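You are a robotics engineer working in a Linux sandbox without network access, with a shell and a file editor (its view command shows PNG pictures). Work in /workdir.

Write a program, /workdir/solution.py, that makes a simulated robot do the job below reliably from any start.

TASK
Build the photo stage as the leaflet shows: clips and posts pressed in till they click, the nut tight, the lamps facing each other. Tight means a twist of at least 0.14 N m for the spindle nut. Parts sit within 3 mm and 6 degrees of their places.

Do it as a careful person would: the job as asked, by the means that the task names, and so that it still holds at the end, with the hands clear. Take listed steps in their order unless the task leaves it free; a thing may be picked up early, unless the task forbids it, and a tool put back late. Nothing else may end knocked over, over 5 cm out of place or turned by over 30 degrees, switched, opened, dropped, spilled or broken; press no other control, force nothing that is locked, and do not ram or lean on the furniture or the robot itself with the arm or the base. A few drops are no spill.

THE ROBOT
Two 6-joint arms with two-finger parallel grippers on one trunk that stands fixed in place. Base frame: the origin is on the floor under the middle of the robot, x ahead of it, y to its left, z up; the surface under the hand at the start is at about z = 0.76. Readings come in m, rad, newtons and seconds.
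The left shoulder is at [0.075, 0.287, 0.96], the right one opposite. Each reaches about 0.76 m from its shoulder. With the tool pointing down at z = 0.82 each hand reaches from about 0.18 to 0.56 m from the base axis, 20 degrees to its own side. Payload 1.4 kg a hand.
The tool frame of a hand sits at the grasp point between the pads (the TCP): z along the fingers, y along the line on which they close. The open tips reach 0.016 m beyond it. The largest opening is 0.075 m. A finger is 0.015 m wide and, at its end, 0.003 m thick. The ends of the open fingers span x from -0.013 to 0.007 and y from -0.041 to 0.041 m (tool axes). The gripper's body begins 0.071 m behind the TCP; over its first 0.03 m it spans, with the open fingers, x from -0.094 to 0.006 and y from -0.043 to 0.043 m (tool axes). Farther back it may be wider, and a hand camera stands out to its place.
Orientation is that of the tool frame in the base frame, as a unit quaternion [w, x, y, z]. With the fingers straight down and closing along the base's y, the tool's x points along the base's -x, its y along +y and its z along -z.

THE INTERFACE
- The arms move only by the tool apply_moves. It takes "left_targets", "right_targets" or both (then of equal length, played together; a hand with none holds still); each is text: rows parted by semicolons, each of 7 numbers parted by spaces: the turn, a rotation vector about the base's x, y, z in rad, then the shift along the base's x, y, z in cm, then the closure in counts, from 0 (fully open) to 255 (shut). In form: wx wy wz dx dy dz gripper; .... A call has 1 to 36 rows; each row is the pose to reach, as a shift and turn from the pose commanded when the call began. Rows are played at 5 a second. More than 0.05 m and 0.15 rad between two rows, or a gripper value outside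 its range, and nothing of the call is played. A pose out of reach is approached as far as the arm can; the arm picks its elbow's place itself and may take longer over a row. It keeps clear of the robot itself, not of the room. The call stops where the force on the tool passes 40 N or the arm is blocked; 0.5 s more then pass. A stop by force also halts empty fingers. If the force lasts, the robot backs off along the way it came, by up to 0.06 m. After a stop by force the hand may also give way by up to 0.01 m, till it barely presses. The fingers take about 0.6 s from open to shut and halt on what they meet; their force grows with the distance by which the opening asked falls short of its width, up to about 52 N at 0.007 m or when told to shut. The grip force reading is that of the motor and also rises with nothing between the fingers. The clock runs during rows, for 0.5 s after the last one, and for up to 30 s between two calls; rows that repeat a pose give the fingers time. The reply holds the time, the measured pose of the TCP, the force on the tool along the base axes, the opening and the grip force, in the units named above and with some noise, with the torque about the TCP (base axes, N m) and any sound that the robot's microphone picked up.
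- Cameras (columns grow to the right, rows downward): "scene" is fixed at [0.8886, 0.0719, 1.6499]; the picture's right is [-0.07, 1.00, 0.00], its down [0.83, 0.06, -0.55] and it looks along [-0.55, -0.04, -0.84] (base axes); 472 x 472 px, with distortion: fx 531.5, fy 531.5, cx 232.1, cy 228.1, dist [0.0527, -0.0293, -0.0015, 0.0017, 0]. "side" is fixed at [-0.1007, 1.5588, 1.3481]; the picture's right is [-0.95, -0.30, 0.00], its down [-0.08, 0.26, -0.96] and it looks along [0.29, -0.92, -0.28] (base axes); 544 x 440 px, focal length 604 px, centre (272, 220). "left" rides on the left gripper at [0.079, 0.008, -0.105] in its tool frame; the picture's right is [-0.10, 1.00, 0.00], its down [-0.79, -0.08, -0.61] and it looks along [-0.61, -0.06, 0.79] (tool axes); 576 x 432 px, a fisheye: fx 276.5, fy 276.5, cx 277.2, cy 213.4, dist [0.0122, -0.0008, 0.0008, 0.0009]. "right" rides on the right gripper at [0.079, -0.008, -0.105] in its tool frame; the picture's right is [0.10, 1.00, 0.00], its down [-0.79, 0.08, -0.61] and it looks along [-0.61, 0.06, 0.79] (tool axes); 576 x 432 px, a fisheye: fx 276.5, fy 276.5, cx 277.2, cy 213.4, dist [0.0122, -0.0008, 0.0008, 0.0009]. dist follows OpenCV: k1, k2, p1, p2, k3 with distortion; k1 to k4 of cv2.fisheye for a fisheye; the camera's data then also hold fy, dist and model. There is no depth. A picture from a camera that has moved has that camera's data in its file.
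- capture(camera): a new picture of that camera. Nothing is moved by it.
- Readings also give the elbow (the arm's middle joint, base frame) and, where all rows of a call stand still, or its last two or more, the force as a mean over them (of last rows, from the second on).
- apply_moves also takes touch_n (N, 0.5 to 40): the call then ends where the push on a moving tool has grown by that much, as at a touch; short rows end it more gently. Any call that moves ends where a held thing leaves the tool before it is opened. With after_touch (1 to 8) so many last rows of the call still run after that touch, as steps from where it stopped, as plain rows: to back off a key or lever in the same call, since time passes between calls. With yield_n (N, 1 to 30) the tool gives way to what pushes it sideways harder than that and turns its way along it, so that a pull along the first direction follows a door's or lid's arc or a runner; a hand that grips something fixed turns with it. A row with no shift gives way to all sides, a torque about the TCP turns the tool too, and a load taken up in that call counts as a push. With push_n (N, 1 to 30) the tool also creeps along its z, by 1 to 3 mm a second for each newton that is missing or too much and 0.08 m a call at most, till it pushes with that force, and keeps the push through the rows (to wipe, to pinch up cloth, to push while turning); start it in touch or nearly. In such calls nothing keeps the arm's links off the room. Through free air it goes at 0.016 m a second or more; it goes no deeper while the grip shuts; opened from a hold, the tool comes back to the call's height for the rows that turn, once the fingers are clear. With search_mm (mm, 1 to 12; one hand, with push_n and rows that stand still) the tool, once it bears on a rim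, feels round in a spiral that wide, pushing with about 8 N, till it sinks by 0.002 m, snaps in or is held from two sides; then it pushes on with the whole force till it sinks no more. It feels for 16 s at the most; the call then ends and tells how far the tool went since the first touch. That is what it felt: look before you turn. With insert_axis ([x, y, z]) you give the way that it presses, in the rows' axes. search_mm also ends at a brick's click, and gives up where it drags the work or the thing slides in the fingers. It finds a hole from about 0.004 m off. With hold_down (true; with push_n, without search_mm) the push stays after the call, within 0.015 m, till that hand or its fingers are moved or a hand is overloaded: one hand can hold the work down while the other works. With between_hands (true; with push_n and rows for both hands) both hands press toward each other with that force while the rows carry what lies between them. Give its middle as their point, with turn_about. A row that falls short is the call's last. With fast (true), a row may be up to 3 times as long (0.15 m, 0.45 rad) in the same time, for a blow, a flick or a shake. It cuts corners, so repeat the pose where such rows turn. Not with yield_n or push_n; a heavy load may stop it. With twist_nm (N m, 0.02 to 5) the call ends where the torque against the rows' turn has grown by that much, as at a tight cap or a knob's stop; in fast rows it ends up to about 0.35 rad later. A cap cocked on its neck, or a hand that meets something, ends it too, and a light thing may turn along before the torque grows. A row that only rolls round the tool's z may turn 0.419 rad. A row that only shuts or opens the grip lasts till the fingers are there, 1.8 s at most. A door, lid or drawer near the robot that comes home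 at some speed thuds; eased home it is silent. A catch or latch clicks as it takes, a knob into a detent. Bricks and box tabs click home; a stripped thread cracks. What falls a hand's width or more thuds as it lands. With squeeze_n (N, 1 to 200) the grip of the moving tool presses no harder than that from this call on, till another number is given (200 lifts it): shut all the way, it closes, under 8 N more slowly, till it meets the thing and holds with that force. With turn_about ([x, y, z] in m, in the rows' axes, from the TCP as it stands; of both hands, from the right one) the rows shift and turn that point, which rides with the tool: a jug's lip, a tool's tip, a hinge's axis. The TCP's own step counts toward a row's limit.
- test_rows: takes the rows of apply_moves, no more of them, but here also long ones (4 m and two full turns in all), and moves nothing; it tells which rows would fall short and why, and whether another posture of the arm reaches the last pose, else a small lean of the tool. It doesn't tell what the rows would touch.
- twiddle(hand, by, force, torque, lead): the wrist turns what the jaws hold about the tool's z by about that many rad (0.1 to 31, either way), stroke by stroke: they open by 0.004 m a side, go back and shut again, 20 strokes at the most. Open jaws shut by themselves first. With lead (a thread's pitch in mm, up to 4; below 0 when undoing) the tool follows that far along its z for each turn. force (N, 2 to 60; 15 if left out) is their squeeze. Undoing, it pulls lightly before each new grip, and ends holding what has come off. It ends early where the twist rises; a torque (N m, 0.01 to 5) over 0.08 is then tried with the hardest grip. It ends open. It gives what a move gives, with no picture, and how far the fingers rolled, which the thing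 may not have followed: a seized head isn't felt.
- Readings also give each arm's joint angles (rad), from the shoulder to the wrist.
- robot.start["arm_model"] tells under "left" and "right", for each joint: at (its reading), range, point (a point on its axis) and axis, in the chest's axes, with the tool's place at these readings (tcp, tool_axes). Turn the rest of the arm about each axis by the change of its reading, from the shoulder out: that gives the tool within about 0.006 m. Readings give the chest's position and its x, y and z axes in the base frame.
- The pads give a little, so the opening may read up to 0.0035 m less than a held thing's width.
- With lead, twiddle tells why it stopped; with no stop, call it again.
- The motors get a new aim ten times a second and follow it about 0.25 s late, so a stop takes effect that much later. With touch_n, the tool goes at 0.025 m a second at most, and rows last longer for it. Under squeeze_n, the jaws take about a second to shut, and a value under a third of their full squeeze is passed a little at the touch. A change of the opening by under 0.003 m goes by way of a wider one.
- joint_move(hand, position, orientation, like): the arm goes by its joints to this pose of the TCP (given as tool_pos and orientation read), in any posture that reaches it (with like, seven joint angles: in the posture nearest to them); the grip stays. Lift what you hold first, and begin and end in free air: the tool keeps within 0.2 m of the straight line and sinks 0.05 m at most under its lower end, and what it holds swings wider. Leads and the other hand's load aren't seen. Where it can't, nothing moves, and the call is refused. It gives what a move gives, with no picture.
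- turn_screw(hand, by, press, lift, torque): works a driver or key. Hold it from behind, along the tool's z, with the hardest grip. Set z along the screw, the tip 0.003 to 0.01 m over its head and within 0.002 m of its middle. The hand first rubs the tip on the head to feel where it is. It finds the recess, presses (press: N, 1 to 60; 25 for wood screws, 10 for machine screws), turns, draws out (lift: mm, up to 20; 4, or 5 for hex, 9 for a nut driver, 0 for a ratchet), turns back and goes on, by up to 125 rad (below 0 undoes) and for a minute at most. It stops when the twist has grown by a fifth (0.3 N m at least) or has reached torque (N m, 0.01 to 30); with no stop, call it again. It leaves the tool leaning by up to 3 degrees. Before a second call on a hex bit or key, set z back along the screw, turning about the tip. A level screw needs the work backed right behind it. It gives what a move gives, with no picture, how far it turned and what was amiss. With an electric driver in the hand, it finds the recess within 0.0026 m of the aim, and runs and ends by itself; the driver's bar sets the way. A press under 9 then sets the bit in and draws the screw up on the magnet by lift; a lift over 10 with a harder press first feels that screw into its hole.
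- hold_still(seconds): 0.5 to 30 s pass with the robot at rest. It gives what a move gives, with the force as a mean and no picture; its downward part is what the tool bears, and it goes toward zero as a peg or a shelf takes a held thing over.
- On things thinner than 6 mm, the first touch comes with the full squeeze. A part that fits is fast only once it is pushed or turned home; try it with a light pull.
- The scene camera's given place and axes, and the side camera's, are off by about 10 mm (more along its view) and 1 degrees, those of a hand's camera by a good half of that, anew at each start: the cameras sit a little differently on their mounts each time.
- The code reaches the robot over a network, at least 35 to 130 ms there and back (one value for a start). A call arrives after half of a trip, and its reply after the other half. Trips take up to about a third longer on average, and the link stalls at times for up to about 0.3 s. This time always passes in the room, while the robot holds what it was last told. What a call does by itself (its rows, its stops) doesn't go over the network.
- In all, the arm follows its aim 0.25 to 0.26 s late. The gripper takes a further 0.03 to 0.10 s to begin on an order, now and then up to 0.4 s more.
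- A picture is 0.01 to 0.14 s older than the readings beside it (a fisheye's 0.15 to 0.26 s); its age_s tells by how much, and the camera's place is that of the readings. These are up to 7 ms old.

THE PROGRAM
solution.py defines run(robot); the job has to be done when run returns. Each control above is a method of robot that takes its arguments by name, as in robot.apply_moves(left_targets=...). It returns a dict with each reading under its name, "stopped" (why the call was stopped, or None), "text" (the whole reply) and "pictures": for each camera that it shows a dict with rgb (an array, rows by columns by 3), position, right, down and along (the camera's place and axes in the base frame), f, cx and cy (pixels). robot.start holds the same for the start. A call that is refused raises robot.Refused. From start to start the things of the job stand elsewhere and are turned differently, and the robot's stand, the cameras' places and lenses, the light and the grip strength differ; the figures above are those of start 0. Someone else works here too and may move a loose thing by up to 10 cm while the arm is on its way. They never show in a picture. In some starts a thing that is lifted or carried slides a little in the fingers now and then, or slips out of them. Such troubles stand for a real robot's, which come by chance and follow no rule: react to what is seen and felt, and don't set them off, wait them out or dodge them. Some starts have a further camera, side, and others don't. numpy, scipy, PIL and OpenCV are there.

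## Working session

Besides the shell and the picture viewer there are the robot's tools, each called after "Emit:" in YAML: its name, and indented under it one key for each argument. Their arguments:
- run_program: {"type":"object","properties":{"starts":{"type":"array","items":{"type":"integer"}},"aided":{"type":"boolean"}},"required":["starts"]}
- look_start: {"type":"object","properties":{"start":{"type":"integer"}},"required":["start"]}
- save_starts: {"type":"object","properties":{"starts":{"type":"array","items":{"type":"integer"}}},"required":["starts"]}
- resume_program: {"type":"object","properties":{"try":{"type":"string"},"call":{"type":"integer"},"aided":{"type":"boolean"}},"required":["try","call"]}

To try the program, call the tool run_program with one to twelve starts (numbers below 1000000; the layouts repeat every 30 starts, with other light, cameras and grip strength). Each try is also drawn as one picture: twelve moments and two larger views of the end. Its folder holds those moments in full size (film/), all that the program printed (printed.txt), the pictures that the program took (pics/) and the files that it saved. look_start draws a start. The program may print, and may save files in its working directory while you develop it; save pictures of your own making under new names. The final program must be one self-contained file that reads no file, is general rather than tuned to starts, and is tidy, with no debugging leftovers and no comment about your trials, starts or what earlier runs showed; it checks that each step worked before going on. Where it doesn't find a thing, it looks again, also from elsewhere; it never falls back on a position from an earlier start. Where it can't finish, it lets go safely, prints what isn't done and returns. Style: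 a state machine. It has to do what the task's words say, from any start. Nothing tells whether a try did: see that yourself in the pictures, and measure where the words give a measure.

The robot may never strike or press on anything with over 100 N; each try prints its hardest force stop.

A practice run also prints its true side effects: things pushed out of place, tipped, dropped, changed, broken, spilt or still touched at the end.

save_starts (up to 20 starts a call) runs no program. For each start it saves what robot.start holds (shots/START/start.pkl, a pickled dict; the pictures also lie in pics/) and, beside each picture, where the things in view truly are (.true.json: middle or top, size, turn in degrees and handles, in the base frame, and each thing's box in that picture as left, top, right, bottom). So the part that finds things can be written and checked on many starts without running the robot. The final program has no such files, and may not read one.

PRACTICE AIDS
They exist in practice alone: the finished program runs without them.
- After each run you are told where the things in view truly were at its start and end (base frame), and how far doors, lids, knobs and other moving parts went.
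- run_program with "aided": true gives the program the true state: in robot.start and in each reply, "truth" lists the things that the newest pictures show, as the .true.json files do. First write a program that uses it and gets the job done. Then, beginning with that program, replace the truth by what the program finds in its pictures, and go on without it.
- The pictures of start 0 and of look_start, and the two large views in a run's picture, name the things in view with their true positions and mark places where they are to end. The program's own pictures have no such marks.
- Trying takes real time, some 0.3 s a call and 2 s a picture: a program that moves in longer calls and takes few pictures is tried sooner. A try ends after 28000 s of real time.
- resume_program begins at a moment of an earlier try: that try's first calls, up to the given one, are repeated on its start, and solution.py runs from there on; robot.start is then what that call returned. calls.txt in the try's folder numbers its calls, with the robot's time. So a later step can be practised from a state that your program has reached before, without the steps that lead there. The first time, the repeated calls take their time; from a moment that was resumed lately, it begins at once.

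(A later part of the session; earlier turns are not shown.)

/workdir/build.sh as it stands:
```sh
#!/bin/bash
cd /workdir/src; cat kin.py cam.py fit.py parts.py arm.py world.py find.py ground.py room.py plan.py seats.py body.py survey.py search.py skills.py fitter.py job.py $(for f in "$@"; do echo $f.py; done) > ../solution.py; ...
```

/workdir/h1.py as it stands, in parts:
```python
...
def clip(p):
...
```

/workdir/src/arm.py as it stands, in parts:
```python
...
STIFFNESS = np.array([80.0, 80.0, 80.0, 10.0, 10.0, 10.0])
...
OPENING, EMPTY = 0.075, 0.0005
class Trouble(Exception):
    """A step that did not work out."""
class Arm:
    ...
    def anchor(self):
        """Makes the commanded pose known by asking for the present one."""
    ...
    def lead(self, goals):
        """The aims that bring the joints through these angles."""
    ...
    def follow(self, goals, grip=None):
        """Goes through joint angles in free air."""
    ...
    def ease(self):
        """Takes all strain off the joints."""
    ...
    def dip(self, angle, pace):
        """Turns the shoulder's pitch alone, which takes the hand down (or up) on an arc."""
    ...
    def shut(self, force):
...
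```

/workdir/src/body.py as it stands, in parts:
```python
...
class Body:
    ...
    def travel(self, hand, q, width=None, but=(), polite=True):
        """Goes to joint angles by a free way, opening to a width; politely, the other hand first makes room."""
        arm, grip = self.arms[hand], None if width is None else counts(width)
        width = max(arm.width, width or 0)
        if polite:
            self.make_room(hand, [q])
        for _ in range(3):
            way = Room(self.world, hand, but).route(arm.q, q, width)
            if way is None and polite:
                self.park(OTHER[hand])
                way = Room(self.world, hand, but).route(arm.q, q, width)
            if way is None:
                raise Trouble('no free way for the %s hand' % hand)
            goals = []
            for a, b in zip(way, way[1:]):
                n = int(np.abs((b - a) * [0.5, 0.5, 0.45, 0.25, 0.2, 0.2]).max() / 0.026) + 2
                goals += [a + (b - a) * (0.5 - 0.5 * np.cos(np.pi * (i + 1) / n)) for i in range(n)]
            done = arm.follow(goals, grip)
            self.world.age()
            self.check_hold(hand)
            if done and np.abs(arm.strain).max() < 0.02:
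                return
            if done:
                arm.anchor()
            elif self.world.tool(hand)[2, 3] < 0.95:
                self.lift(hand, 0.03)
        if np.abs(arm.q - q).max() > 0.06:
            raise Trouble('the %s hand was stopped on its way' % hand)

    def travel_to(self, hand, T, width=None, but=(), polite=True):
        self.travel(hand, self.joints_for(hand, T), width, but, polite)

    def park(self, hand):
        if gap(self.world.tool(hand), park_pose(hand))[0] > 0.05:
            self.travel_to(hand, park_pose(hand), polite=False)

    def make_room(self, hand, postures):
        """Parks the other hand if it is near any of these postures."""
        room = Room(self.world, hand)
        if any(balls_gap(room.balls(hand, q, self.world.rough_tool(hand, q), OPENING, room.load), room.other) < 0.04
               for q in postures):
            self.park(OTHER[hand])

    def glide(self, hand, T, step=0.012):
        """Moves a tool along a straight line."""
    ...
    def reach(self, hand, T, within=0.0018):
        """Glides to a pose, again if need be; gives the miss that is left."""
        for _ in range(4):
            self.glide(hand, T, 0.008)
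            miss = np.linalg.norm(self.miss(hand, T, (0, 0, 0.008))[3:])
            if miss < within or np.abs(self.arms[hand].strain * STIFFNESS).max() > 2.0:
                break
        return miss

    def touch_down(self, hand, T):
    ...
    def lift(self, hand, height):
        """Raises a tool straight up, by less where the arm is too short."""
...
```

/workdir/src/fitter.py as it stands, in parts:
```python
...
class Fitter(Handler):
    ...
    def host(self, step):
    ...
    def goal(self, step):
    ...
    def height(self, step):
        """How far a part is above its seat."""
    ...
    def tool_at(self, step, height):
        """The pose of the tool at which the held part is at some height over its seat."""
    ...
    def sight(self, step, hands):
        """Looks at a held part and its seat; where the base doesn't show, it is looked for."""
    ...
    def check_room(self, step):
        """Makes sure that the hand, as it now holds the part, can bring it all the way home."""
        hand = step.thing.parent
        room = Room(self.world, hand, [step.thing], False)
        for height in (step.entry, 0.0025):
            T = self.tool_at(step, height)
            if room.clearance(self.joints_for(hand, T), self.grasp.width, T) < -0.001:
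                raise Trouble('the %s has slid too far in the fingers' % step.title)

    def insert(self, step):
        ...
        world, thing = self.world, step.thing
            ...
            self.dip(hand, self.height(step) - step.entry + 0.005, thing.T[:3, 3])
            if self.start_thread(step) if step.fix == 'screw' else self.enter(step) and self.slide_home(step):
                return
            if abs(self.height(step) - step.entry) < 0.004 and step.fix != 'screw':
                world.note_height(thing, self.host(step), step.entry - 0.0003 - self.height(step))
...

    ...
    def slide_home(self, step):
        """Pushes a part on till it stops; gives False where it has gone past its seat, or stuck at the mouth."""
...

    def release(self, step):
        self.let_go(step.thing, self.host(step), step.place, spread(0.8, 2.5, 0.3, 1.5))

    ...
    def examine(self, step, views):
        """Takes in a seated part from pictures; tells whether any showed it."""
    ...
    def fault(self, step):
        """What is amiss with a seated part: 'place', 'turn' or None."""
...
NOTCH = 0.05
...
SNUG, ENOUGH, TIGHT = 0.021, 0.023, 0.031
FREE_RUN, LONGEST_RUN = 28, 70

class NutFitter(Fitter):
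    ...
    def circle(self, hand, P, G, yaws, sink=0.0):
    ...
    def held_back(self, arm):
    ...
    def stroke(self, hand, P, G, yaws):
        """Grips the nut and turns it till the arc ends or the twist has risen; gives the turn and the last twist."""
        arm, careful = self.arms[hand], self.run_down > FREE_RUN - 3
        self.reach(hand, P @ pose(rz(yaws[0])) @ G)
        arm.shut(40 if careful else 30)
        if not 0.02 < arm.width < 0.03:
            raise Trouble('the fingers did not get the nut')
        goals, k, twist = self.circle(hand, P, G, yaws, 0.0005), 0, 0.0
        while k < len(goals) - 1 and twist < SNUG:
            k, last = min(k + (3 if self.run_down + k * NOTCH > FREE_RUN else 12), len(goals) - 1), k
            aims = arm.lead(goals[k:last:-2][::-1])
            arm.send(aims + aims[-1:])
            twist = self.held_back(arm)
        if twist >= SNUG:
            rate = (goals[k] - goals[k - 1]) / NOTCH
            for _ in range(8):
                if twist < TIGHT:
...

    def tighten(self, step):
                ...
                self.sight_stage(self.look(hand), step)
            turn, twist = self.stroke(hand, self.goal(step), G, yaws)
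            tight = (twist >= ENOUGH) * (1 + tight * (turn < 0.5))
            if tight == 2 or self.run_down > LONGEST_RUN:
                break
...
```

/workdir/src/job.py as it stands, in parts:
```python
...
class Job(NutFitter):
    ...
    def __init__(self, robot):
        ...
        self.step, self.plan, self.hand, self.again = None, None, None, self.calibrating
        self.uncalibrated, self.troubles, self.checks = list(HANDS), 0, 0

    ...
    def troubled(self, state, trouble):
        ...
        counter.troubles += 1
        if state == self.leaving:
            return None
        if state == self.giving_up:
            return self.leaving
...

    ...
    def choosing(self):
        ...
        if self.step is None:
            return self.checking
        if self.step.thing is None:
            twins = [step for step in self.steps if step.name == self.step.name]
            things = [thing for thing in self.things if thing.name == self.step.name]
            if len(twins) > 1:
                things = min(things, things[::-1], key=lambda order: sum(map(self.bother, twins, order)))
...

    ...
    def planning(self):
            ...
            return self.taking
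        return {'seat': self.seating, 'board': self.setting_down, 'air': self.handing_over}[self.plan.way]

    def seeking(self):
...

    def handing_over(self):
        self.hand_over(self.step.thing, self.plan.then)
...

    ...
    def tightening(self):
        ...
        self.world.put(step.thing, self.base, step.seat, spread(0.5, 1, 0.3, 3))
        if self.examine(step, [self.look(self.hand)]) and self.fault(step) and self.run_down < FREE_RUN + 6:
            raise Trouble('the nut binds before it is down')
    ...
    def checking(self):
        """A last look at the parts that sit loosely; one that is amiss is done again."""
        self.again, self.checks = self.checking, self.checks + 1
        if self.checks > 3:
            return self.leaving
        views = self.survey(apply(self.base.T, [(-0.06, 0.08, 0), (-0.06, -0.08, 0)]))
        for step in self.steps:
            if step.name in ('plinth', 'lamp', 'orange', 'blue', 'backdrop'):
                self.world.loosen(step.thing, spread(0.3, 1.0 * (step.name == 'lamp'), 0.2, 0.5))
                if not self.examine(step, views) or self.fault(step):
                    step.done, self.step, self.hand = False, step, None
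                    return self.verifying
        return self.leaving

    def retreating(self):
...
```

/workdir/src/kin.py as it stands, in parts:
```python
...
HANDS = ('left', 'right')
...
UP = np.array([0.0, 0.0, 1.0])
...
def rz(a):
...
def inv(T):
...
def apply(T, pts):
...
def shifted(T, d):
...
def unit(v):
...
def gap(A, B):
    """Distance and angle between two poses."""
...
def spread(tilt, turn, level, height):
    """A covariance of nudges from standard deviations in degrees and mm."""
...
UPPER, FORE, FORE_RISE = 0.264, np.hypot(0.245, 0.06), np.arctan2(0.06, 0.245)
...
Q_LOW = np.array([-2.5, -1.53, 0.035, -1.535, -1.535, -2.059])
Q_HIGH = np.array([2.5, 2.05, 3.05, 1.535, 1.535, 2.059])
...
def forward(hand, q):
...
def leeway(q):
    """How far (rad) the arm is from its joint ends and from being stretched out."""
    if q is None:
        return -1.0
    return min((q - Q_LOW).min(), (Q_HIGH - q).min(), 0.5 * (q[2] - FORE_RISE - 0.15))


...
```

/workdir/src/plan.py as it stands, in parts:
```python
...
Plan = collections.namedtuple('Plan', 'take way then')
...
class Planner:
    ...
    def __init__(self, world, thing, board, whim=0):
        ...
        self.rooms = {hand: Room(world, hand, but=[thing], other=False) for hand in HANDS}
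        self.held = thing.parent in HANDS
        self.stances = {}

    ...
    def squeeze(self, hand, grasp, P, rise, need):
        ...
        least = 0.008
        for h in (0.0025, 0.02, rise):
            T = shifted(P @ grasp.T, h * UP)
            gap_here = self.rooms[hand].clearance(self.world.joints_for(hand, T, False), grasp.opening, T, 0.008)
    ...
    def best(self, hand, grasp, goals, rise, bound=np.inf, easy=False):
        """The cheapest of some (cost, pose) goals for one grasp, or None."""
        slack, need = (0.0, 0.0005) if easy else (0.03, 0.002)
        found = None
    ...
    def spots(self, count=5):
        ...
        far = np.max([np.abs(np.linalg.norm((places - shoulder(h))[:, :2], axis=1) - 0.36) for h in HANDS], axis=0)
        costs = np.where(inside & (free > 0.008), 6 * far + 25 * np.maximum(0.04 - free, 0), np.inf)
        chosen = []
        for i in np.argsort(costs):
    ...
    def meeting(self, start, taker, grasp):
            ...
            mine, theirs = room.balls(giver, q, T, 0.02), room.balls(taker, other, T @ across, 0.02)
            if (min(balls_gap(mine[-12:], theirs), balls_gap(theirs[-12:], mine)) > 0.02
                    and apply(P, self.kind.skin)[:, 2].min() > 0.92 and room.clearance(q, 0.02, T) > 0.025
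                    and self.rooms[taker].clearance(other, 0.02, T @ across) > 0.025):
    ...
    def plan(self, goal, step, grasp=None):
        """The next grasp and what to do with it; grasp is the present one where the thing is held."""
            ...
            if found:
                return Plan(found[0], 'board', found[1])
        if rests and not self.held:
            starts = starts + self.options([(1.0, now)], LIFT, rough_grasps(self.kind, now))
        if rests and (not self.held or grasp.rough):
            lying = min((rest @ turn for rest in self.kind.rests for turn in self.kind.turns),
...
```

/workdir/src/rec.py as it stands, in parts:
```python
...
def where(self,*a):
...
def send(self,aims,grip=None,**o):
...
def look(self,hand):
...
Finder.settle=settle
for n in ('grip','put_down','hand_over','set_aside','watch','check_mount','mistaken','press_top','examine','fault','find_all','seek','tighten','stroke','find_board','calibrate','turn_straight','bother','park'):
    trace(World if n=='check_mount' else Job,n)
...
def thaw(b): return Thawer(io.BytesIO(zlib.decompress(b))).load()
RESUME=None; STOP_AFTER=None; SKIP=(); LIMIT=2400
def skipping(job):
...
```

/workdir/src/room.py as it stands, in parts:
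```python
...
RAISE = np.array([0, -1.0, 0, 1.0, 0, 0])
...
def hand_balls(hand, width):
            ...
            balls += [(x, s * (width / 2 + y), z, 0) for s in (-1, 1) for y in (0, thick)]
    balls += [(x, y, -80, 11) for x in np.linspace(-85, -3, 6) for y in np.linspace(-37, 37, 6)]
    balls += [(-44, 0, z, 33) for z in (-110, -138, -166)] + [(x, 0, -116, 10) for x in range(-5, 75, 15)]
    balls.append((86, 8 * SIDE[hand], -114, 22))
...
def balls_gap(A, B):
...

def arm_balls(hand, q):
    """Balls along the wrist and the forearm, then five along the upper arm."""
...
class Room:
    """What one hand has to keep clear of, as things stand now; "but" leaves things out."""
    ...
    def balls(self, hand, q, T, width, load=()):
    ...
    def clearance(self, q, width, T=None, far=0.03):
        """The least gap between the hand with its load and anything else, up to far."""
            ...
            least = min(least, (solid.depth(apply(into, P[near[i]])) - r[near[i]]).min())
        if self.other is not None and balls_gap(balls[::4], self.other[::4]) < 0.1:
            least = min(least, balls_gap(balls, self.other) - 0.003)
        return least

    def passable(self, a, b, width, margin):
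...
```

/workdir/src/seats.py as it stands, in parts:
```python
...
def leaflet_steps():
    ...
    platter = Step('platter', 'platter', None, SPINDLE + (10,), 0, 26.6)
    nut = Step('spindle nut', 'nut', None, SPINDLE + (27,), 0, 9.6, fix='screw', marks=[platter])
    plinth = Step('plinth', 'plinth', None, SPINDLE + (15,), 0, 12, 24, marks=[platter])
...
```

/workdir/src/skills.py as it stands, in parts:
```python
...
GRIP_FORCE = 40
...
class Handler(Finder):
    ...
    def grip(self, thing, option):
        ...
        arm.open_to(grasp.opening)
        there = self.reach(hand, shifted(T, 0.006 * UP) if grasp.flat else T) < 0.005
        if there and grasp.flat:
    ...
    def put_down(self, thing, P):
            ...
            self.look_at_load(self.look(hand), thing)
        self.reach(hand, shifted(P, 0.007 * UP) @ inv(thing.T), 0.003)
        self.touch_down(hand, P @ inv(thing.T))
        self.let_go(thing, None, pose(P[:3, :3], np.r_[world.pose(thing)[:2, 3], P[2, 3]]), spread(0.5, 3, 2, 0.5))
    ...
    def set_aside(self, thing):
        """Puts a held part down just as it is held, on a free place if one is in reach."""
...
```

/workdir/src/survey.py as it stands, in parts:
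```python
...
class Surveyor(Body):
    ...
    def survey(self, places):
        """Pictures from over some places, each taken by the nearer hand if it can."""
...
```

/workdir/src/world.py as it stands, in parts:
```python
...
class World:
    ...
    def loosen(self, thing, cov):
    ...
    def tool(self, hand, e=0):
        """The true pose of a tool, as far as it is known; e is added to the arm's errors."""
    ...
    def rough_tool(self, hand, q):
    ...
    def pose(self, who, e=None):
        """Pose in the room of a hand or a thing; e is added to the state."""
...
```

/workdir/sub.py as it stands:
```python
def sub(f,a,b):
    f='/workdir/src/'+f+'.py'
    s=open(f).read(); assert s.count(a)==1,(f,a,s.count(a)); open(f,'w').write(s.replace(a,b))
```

```bash
cd /workdir; cat > /tmp/e.py <<'E'
from sub import sub
# --- arm to arm
sub('room','''def arm_balls(hand, q):''','''def arms_gap(A, B):
    """The gap between the balls of two arms; the robot keeps a wide berth round its long links, the last ten balls."""
    gaps = cdist(A[:, :3], B[:, :3]) - A[:, 3:] - B[:, 3]
    return min(gaps.min(), min(gaps[-10:].min(), gaps[:, -10:].min()) - 0.04)


def arm_balls(hand, q):''')
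sub('room','''        if self.other is not None and balls_gap(balls[::4], self.other[::4]) < 0.1:
            least = min(least, balls_gap(balls, self.other) - 0.003)
''','''        if self.other is not None and balls_gap(balls[::-3], self.other[::-3]) < 0.12 + far:
            least = min(least, arms_gap(balls, self.other) - 0.003)
''')
sub('room',"    balls += [(x, y, -80, 11) for","    balls += [(x, y, -81, 12.5) for")
sub('room',"balls += [(-44, 0, z, 33) for z in","balls += [(-44, 0, z, 35) for z in")
sub('body',"if any(balls_gap(room.balls(hand, q, self.world.rough_tool(hand, q), OPENING, room.load), room.other) < 0.04","if any(arms_gap(room.balls(hand, q, self.world.rough_tool(hand, q), OPENING, room.load), room.other) < 0.035")
sub('plan',"""            if (min(balls_gap(mine[-12:], theirs), balls_gap(theirs[-12:], mine)) > 0.02
""","""            if (min(arms_gap(mine[-12:], theirs), arms_gap(theirs[-12:], mine)) > 0.02
""")
sub('body','''            if done:
                arm.anchor()
            elif self.world.tool(hand)[2, 3] < 0.95:
                self.lift(hand, 0.03)
        if np.abs(arm.q - q).max() > 0.06:
            raise Trouble('the %s hand was stopped on its way' % hand)
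''','''            if done:
                arm.anchor()
            else:
                self.back_off(hand)
        if gap(forward(hand, arm.q), forward(hand, q))[0] > 0.025:
            raise Trouble('the %s hand was stopped on its way' % hand)

    def back_off(self, hand):
        """Takes a short step to where there is most room."""
        arm, room = self.arms[hand], Room(self.world, hand)
        steps = [q for q in arm.q + 0.07 * (self.chance.normal(0, 1, (80, 6)) + 0.5 * RAISE) if leeway(q) > 0]
        margin = min(room.clearance(arm.q, arm.width), 0.01) - 0.001
        for q in sorted(steps, key=lambda q: -room.clearance(q, arm.width, far=0.1))[:5]:
            if room.passable(arm.q, q, arm.width, margin):
                arm.follow(list(np.linspace(arm.q, q, 5)[1:]))
                break
''')
sub('kin','''    """How far (rad) the arm is from its joint ends and from being stretched out."""
    if q is None:
        return -1.0
    return min((q - Q_LOW).min(), (Q_HIGH - q).min(), 0.5 * (q[2] - FORE_RISE - 0.15))
''','''    """How far (rad) the arm is from its joint ends, from being stretched out, and from folding its hand onto it."""
    if q is None:
        return -1.0
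    return min((q - Q_LOW).min(), (Q_HIGH - q).min(), 0.5 * (q[2] - FORE_RISE - 0.15), 1.255 + 0.3 * q[2] - q[3])
''')
sub('body','''        """Glides to a pose, again if need be; gives the miss that is left."""
        for _ in range(4):
            self.glide(hand, T, 0.008)
            miss = np.linalg.norm(self.miss(hand, T, (0, 0, 0.008))[3:])
            if miss < within or np.abs(self.arms[hand].strain * STIFFNESS).max() > 2.0:
                break
        return miss
''','''        """Glides to a pose, and aims beyond it by a miss that keeps coming back; gives the miss that is left."""
        beyond = miss = np.zeros(3)
        for _ in range(5):
            self.glide(hand, shifted(T, beyond), 0.008)
            last, miss = miss, self.miss(hand, T, (0, 0, 0.008))[3:]
            if np.linalg.norm(miss) < within or np.abs(self.arms[hand].strain * STIFFNESS).max() > 2.0:
                break
            if unit(last) @ unit(miss) > 0.6:
                beyond = np.clip(beyond + 0.8 * miss, -0.006, 0.006)
        return np.linalg.norm(miss)
''')
sub('skills',"if grasp.flat else T) < 0.005","if grasp.flat else T) < 0.006")
sub('skills','''        self.reach(hand, shifted(P, 0.007 * UP) @ inv(thing.T), 0.003)
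''','''        if self.reach(hand, shifted(P, 0.007 * UP) @ inv(thing.T), 0.003) > 0.009:
            raise Trouble('something lies where the %s was to be put down' % thing.name)
''')
# --- planner
sub('plan',"""        for h in (0.0025, 0.02, rise):
""","""        for h in (0.006 if self.held and grasp.flat else 0.0025, 0.02, rise):
""")
sub('plan',"self.held = thing.parent in HANDS\n","self.held, self.easy = thing.parent in HANDS, whim > 1\n")
sub('plan',"slack, need = (0.0, 0.0005) if easy else (0.03, 0.002)","slack, need = (0.0, 0.0005) if easy or self.easy else (0.03, 0.002)")
sub('plan',"""        costs = np.where(inside & (free > 0.008), 6 * far + 25 * np.maximum(0.04 - free, 0), np.inf)
""","""        costs = 6 * far + 25 * np.maximum(0.04 - free, 0) + self.whim * self.chance.uniform(0, 1, len(far))
        costs[~inside | (free < 0.008)] = np.inf
""")
sub('plan',"""            return Plan(found[0], 'board', found[1])
        raise Trouble('no way""","""            return Plan(found[0], 'board', found[1])
        if self.held:
            return Plan(None, 'aside', None)
        raise Trouble('no way""")
sub('fitter',"for height in (step.entry, 0.0025):","for height in (step.entry, 0.006 if self.grasp.flat else 0.0025):")
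sub('job',"""        return {'seat': self.seating, 'board': self.setting_down, 'air': self.handing_over}[self.plan.way]
""","""        return {'seat': self.seating, 'board': self.setting_down, 'air': self.handing_over,
                'aside': self.setting_aside}[self.plan.way]
""")
sub('job',"""    def handing_over(self):""","""    def setting_aside(self):
        self.set_aside(self.step.thing)
        self.step.thing.found = False
        return self.planning

    def handing_over(self):""")
sub('job',"""        if state == self.leaving:
            return None
""","""        if self.step and self.step.thing and self.step.thing.parent is None and counter.troubles % 2 == 0:
            self.step.thing.found = False
        if state == self.leaving:
            return None
""")
sub('job','''        self.again, self.checks = self.checking, self.checks + 1
        if self.checks > 3:
            return self.leaving
        views = self.survey(apply(self.base.T, [(-0.06, 0.08, 0), (-0.06, -0.08, 0)]))
        for step in self.steps:
            if step.name in ('plinth', 'lamp', 'orange', 'blue', 'backdrop'):
                self.world.loosen(step.thing, spread(0.3, 1.0 * (step.name == 'lamp'), 0.2, 0.5))
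                if not self.examine(step, views) or self.fault(step):
                    step.done, self.step, self.hand = False, step, None
                    return self.verifying
        return self.leaving
''','''        self.again = self.checking
        views = self.survey(apply(self.base.T, [(-0.06, 0.08, 0), (-0.06, -0.08, 0)])) if self.unchecked else []
        for step in list(self.unchecked):
            self.unchecked.remove(step)
            self.world.loosen(step.thing, spread(0.3, 1.0 * (step.name == 'lamp'), 0.2, 0.5))
            step.done = self.examine(step, views) and not self.fault(step)
        return self.leaving if all(step.done for step in self.steps) else self.choosing
''')
sub('job',"self.uncalibrated, self.troubles, self.checks = list(HANDS), 0, 0","self.uncalibrated, self.troubles = list(HANDS), 0\n        self.unchecked = [step for step in self.steps if step.name in ('plinth', 'lamp', 'orange', 'blue', 'backdrop')]")
sub('job',"""            return self.checking
        if self.step.thing is None:""","""            return self.checking
        if self.step.thing and self.step.thing.parent is self.host(self.step):
            self.hand = None
            return self.verifying
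        if self.step.thing is None:""")
# --- nut
sub('seats',"SPINDLE + (27,), 0, 9.6, fix='screw'","SPINDLE + (27,), 0, 7.5, 16, fix='screw'")
sub('fitter',"FREE_RUN, LONGEST_RUN = 28, 70","FREE_RUN, LONGEST_RUN = 35, 80")
sub('fitter','''        """Grips the nut and turns it till the arc ends or the twist has risen; gives the turn and the last twist."""
        arm, careful = self.arms[hand], self.run_down > FREE_RUN - 3
        self.reach(hand, P @ pose(rz(yaws[0])) @ G)
        arm.shut(40 if careful else 30)
        if not 0.02 < arm.width < 0.03:
            raise Trouble('the fingers did not get the nut')
        goals, k, twist = self.circle(hand, P, G, yaws, 0.0005), 0, 0.0
        while k < len(goals) - 1 and twist < SNUG:
            k, last = min(k + (3 if self.run_down + k * NOTCH > FREE_RUN else 12), len(goals) - 1), k
            aims = arm.lead(goals[k:last:-2][::-1])
            arm.send(aims + aims[-1:])
            twist = self.held_back(arm)
        if twist >= SNUG:
''','''        """Grips the nut and turns it till the arc ends or the twist has risen; gives the turn and the last twist.
        While it should run free, the grip is so light that it slips rather than turn the base."""
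        arm, free = self.arms[hand], int((FREE_RUN - self.run_down) / NOTCH)
        self.reach(hand, P @ pose(rz(yaws[0])) @ G)
        arm.shut(14 if free > 0 else GRIP_FORCE)
        if not 0.02 < arm.width < 0.03:
            raise Trouble('the fingers did not get the nut')
        goals, k, twist = self.circle(hand, P, G, yaws, 0.0006), 0, 0.0
        while k < min(len(goals) - 1, free if free > 0 else 99) and twist < SNUG:
            k, last = min(min(k + 36, free) if free > 0 else k + 3, len(goals) - 1), k
            aims = arm.lead(goals[k:last:-2][::-1])
            arm.send(aims + aims[-1:])
            twist = self.held_back(arm)
        if twist >= SNUG and free <= 0:
''')
sub('fitter','''            turn, twist = self.stroke(hand, self.goal(step), G, yaws)
            tight = (twist >= ENOUGH) * (1 + tight * (turn < 0.5))
''','''            careful = self.run_down > FREE_RUN - NOTCH
            turn, twist = self.stroke(hand, self.goal(step), G, yaws)
            tight = (careful and twist >= ENOUGH) * (1 + tight * (turn < 0.5))
''')
sub('job',"if self.examine(step, [self.look(self.hand)]) and self.fault(step) and self.run_down < FREE_RUN + 6:","if self.examine(step, [self.look(self.hand)]) and self.height(step) > 0.004:")
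# --- backdrop
sub('fitter','''and self.slide_home(step):
                return
''','''and self.slide_home(step):
                return self.centre(step, hands) if thing.name == 'backdrop' else None
''')
sub('fitter','''    def release(self, step):''','''    def centre(self, step, hands):
        """Slides a card along its clips to the middle."""
        hand = step.thing.parent
        for _ in range(4):
            self.arms[hand].ease()
            self.sight(step, hands)
            if np.linalg.norm(self.miss(hand, self.tool_at(step, 0), step.thing.T[:3, 3])[3:5]) < 0.0013:
                break
            self.reach(hand, self.tool_at(step, 0.0005), 0.0008)
        if self.height(step) > 0.0012:
            self.dip(hand, self.height(step) + 0.001, step.thing.T[:3, 3])

    def release(self, step):''')
sub('rec',"LIMIT=2400","LIMIT=3500")
E
./py /tmp/e.py; sed -i "s/'turn_straight','bother'/'turn_straight','back_off','centre','bother'/" src/rec.py; ./build.sh rec; cat p1.py; (time ./py p1.py 'range(30)') 2>&1 | cut -c1-220 | tail -60
```

```text
"""planner on the true layouts"""
import os,time
os.environ['PARTS']='kin cam fit parts arm world find room plan seats'
from dev import *
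import importlib.util
def truth(s):
    T={}
    for c in ['scene','left','right','side']:
        try: d=json.load(open(f'/workdir/shots/{s}/pics/000_{c}.true.json'))
        except: continue
        for t in d['things']: T[(t['name'],tuple(t['centre']))]=t
    return list(T.values())
KIND={'bearing ring':'ring','white platter':'platter','spindle nut':'nut','red plinth':'plinth','lamp post':'post','yellow card clip':'clip','lamp head':'lamp','orange filter':'orange','blue filter':'blue','green backdrop':'backdrop'}
def true_pose(t,k=0):
    n=KIND[t['name']];K=KINDS[n];yaw=np.radians(t['yaw'])
    if n=='clip' and t['tilt']>60:
        r=K.rests[2 if t['foot_top_z'][1]-t['foot_top_z'][0]>.0225 else 1]
        return pose(rz(yaw),t['centre'][:2]+[t['foot_top_z'][0]])@r
    return pose(rz(yaw),t['centre'][:2]+[max(t['foot_top_z'][0],BOARD if t['tilt']>3 else 0)])
def make_world(s):
    class R: start=load(s)
    arms={h:Arm(R,h) for h in HANDS}; w=World(arms); tr=truth(s)
    b=[t for t in tr if t['name']=='stage base'][0]; base=w.add('base'); w.put(base,None,pose(rz(np.radians(b['yaw']+90)),b['centre'][:2]+[BASE_TOP]),spread(1,1,1,1))
    b=[t for t in tr if 'backdrop' in t['name']][0]; board=w.add('board'); w.put(board,None,pose(rz(np.radians(b['yaw'])),b['centre'][:2]+[BOARD])@pose(None,[-.055,-.293,0]),spread(1,1,1,1))
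    for t in tr:
        if t['name'] in KIND: w.put(w.add(KIND[t['name']]),None,true_pose(t),spread(1,1,1,1))
    return w,base,board
def lean(o): return int(round(np.degrees(np.arccos(-(o.pose@o.grasp.T)[2,2]))))
if __name__=='__main__':
  for s in eval(sys.argv[1]):
    w,base,board=make_world(s); out=[]; t0=time.time()
    for st in leaflet_steps():
        c=[t for t in w.things if t.name==st.name and t.parent is None]; t1=time.time()
        if not c: out.append(st.name+' unseen'); st.thing=w.add(st.name); w.put(st.thing,st.host.thing if st.host else base,st.seat,spread(1,1,1,1)); continue
        host=st.host.thing if st.host else base; goal=w.pose(host)@st.seat
        th=st.thing=min(c,key=lambda t:np.linalg.norm(t.T[:3,3]-goal[:3,3])); g=None; txt=''
        try:
            for i in range(6):
                p=Planner(w,th,board).plan(goal,st,g)
                if g is None: txt+=f'{p.take.hand[0].upper()}{lean(p.take)}'+'r'*p.take.grasp.rough+(f'({p.take.cost:.1f})' if p.take.cost>1.3 else '')
                if p.way=='seat': txt+=f'>{lean(p.then)}'+(f'({p.then.cost:.1f})' if p.then.cost>1.3 else ''); break
                if p.way=='board': txt+='_'; w.put(th,None,p.then.pose,spread(1,1,1,1)); g=None
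                else: txt+='~'+p.then.hand[0].upper(); g=p.then.grasp; w.put(th,p.then.hand,inv(g.T),spread(1,1,1,1))
            else: txt+=' LOOP'
        except Trouble as e: txt+=' FAIL'
        out.append(st.name[:4]+':'+txt+('[%.0fs]'%(time.time()-t1) if time.time()-t1>8 else '')); w.put(th,host,st.seat,spread(1,1,1,1))
    print(s,' '.join(out),'%.0fs'%(time.time()-t0),flush=True)
0 ring:L20>20 plat:L2>2 nut:L14>14 plin:L4>4 clip:R32_L20>20 clip:R32_R32>32 post:R38>38 post:R10>10 lamp:R44>44 lamp:R10>10 oran:R56>56 blue:R20>20 back:L56>56 16s
1 ring:L10>10 plat:L2>2 nut:L8>8 plin:L2>2 clip:R26_L14>14 clip:R50>50 post:L32>32 post:R26>26 lamp:L2>2 lamp:L20>20 oran:L38>38 blue:L26>26 back:L56>56 15s
2 ring:L2>2 plat:L2>2 nut:L2>2 plin:L2>2 clip:R26_L8>8 clip:R32>32 post:L32>32 post:R2>2 lamp:L8>8 lamp:R8>8 oran:L44>44 blue:R20>20 back:L32>32 18s
3 ring:L26>26 plat:L10>10 nut:L20>20 plin:R10>10 clip:R44>44 clip:R26>26 post:R26>26 post:R4>4 lamp:R2_L2>2 lamp:R2>2 oran:R38>38 blue:R14>14 back:L56>56 14s
4 ring:L26>26 plat:L20>20 nut:R20>20 plin:R20>20 clip:R44(1.7)>44 clip:R32>32 post:R16>16 post:R4>4 lamp:R22>22 lamp:R4>4 oran:R26>26 blue:R20>20 back:L44>44 9s
5 ring:L2>2 plat:L2>2 nut:L2>2 plin:L2>2 clip:R15r(2.5)_L40>50 clip:R26>26 post:R26>26 post:R2>2 lamp:L4>4 lamp:R2>2 oran:R50>50 blue:R14>14 back:L38>38 19s
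6 ring:L2>2 plat:L2>2 nut:L2>2 plin:L2>2 clip:R26_L8>8 clip:R32>32 post:L32>32 post:R2>2 lamp:L4>4 lamp:R8>8 oran:L44>44 blue:R20>20 back:L32>32 18s
7 ring:L14>14 plat:L2>2 nut:L2>2 plin:R2>2 clip:R32>32 clip:R20>20 post:R16>16 post:R2>2 lamp:L2>2 lamp:R16>16 oran:R32>32 blue:R8>8 back:L44>44 11s
8 ring:L4>4 plat:L2>2 nut:L2>2 plin:L2>2 clip:R43r(2.0)_L14>14 clip:R39r(2.6)_L40>50 post:L32>32 post:R26>26 lamp:L2>2 lamp:L2>2 oran:L26>26 blue:L14>14 back:L56>56 21s
9 ring:L2>2 plat:L2>2 nut:L2>2 plin:L2>2 clip:L20_L34>56 clip:R20_L14>14 post:L26>26 post:R4>4 lamp:L2>2 lamp:R14>14 oran:L32>32 blue:L14>14 back:L32>32 19s
10 ring:L2>2 plat:L2>2 nut:L2>2 plin:L2>2 clip:L32>32 clip:L26>26 post:L26>26 post:R4>4 lamp:L8>8 lamp:R14>14 oran:L32>32 blue:L14>14 back:L32>32 11s
11 ring:L2>2 plat:L2>2 nut:L2>2 plin:L2>2 clip:R35r(2.3)_L20>20 clip:R32_L26>26 post:L38>38 post:R10>10 lamp:L2>2 lamp:R2_L20>20 oran:L56>56 blue:R26>26 back:L56>56 23s
12 ring:L10>10 plat:L2>2 nut:L14>14 plin:R26>26 clip:R27r(2.4)_L20>20 clip:R32>32 post:R38>38 post:R10>10 lamp:L2>2 lamp:R8_R8>8 oran:R56>56 blue:R20>20 back:L56>56 16s
13 ring:L2>2 plat:L2>2 nut:L2>2 plin:L2>2 clip:R32>32 clip:R50_L14>14 post:R20>20 post:R2>2 lamp:R38>38 lamp:R2>2 oran:R38>38 blue:R8>8 back:L20>20 18s
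14 ring:L2>2 plat:L2>2 nut:L2>2 plin:L2>2 clip:R50>50 clip:R26>26 post:R26>26 post:R2>2 lamp:L2>2 lamp:R2>2 oran:R50>50 blue:R14>14 back:L38>38 13s
15 ring:L14>14 plat:L2>2 nut:L2>2 plin:L2>2 clip:R20_L44>46 clip:R32>32 post:L32>32 post:R2>2 lamp:L2>2 lamp:R8>8 oran:L44>44 blue:R20>20 back:L32>32 15s
16 ring:L20>20 plat:L2>2 nut:L2>2 plin:L2>2 clip:L26>26 clip:R50_L20>20 post:L32>32 post:R26>26 lamp:L2>2 lamp:L2>2 oran:L26>26 blue:L14>14 back:L56>56 13s
17 ring:L26>26 plat:L2>2 nut:L2>2 plin:R32>32 clip:R32_L20>20 clip:R14_L26>26 post:L38>38 post:R10>10 lamp:L2>2 lamp:L14>14 oran:L56>56 blue:R26>26 back:L56>56 16s
18 ring:L20>20 plat:L2>2 nut:L14>14 plin:L4>4 clip:R38_L40>50 clip:R38_R32>32 post:R38>38 post:R10>10 lamp:L8>8 lamp:R8>8 oran:R56>56 blue:R20>20 back:L56>56 18s
19 ring:L2>2 plat:L2>2 nut:L8>8 plin:R16>16 clip:L38>38 clip:R32>32 post:R26>26 post:R2>2 lamp:L10>10 lamp:R2>2 oran:R50>50 blue:R14>14 back:L38>38 12s
20 ring:L4>4 plat:L2>2 nut:L2>2 plin:L2>2 clip:L32>32 clip:L38>38 post:L10>10 post:L20>20 lamp:L2>2 lamp:L8>8 oran:L20>20 blue:L8>8 back:L26>26 12s
21 ring:L10>10 plat:L2>2 nut:L2>2 plin:L2>2 clip:R32(1.4)_L14>14 clip:R32_L20>20 post:L32>32 post:R26>26 lamp:L8>8 lamp:L14>14 oran:L38>38 blue:L26>26 back:L56>56 19s
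22 ring:L10>10 plat:L10>10 nut:L20>20 plin:L32>32 clip:R51r(3.1)_L26>26 clip:R44>44 post:R44>44 post:R26>26 lamp:L14>14 lamp:R16>16 oran:R62>62 blue:R26>26 back:L44~R>80 13s
23 ring:L2>2 plat:L2>2 nut:L2>2 plin:R26>26 clip:L32>32 clip:R20_L20>20 post:L32>32 post:R2>2 lamp:R2_L2>2 lamp:R8>8 oran:L44>44 blue:R20>20 back:L32>32 17s
24 ring: FAIL plat:L32>32 nut:L32>32 plin:L32>32 clip:R50>50 clip:R26>26 post:L38>38 post:R2>2 lamp:L46>46 lamp:R16>16 oran:L38>38 blue:L26>26 back:L74~R>50 16s
25 ring:L14>14 plat:L2>2 nut:L4>4 plin:L26>26 clip:L26>26 clip:L32>32 post:L10>10 post:L20>20 lamp:L2>2 lamp:L2>2 oran:L20>20 blue:L8>8 back:L26>26 12s
26 ring:L16>16 plat:L2>2 nut:L2>2 plin:L2>2 clip:L39r(3.3)_L34>56 clip:R44>44 post:L32>32 post:R26>26 lamp:L2>2 lamp:L14>14 oran:L38>38 blue:L26>26 back:L56>56 14s
27 ring:L2>2 plat:L2>2 nut:L2>2 plin:L2>2 clip:R20_L40>50 clip:R26>26 post:R26>26 post:R2>2 lamp:L2>2 lamp:R8>8 oran:R50>50 blue:R14>14 back:L38>38 14s
28 ring:L2>2 plat:L2>2 nut:L2>2 plin:L2>2 clip:L38>38 clip:R32_L14>14 post:L26>26 post:R4>4 lamp:L2>2 lamp:R14>14 oran:L32>32 blue:L14>14 back:L32>32 15s
29 ring:L4>4 plat:L2>2 nut:L2>2 plin:L2>2 clip:R44(2.0)_L14>14 clip:R32_L20>20 post:L32>32 post:R26>26 lamp:L20>20 lamp:R20>20 oran:L38>38 blue:L26>26 back:L56>56 18s

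real	7m44.938s
user	7m44.367s
sys	0m0.219s
```

```bash
cd /workdir && ls && wc -l src/*.py solution.py && cat build.sh && nproc && free -g
```

```text
aa.py
build.sh
cr.py
cr2.py
crop.py
d1.py
dev.py
fake.py
g1.pkl
g1.py
g10.py
g11.py
g2.py
g3.py
g4.py
g5.py
g6.pkl
g6.py
g7.py
g8.pkl
g8.py
g9.py
h1.py
h2.py
h3.py
k1.py
lg.py
lm.py
log.pkl
lq.py
m2.py
mkres.py
mont.py
n1.py
ov.py
p1.py
p2.py
pd.py
pics
plot.py
py
q1.py
q2.py
runs
sh.py
shots
sl.py
solution.py
src
src_bak1
src_bak2
src_old
start0
sub.py
sv.py
t1.py
t2.py
t3.py
tb.py
tm.py
tt.py
tv.sh
v
   166 src/arm.py
   215 src/body.py
    80 src/cam.py
    47 src/e1.py
    49 src/e2.py
   103 src/e3.py
    31 src/e4.py
    81 src/e5.py
    71 src/e6.py
    59 src/find.py
   308 src/fit.py
   329 src/fitter.py
   157 src/ground.py
   218 src/job.py
   198 src/kin.py
   167 src/parts.py
   289 src/plan.py
   135 src/rec.py
   124 src/room.py
   192 src/search.py
    33 src/seats.py
   121 src/skills.py
    10 src/state.py
   106 src/survey.py
   170 src/world.py
  3067 solution.py
  6526 total
#!/bin/bash
cd /workdir/src; cat kin.py cam.py fit.py parts.py arm.py world.py find.py ground.py room.py plan.py seats.py body.py survey.py search.py skills.py fitter.py job.py $(for f in "$@"; do echo $f.py; done) > ../solution.py; cd ..; python -c "import solution"
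2
               total        used        free      shared  buff/cache   available
Mem:               3           0           3           0           0           3
Swap:              0           0           0
```

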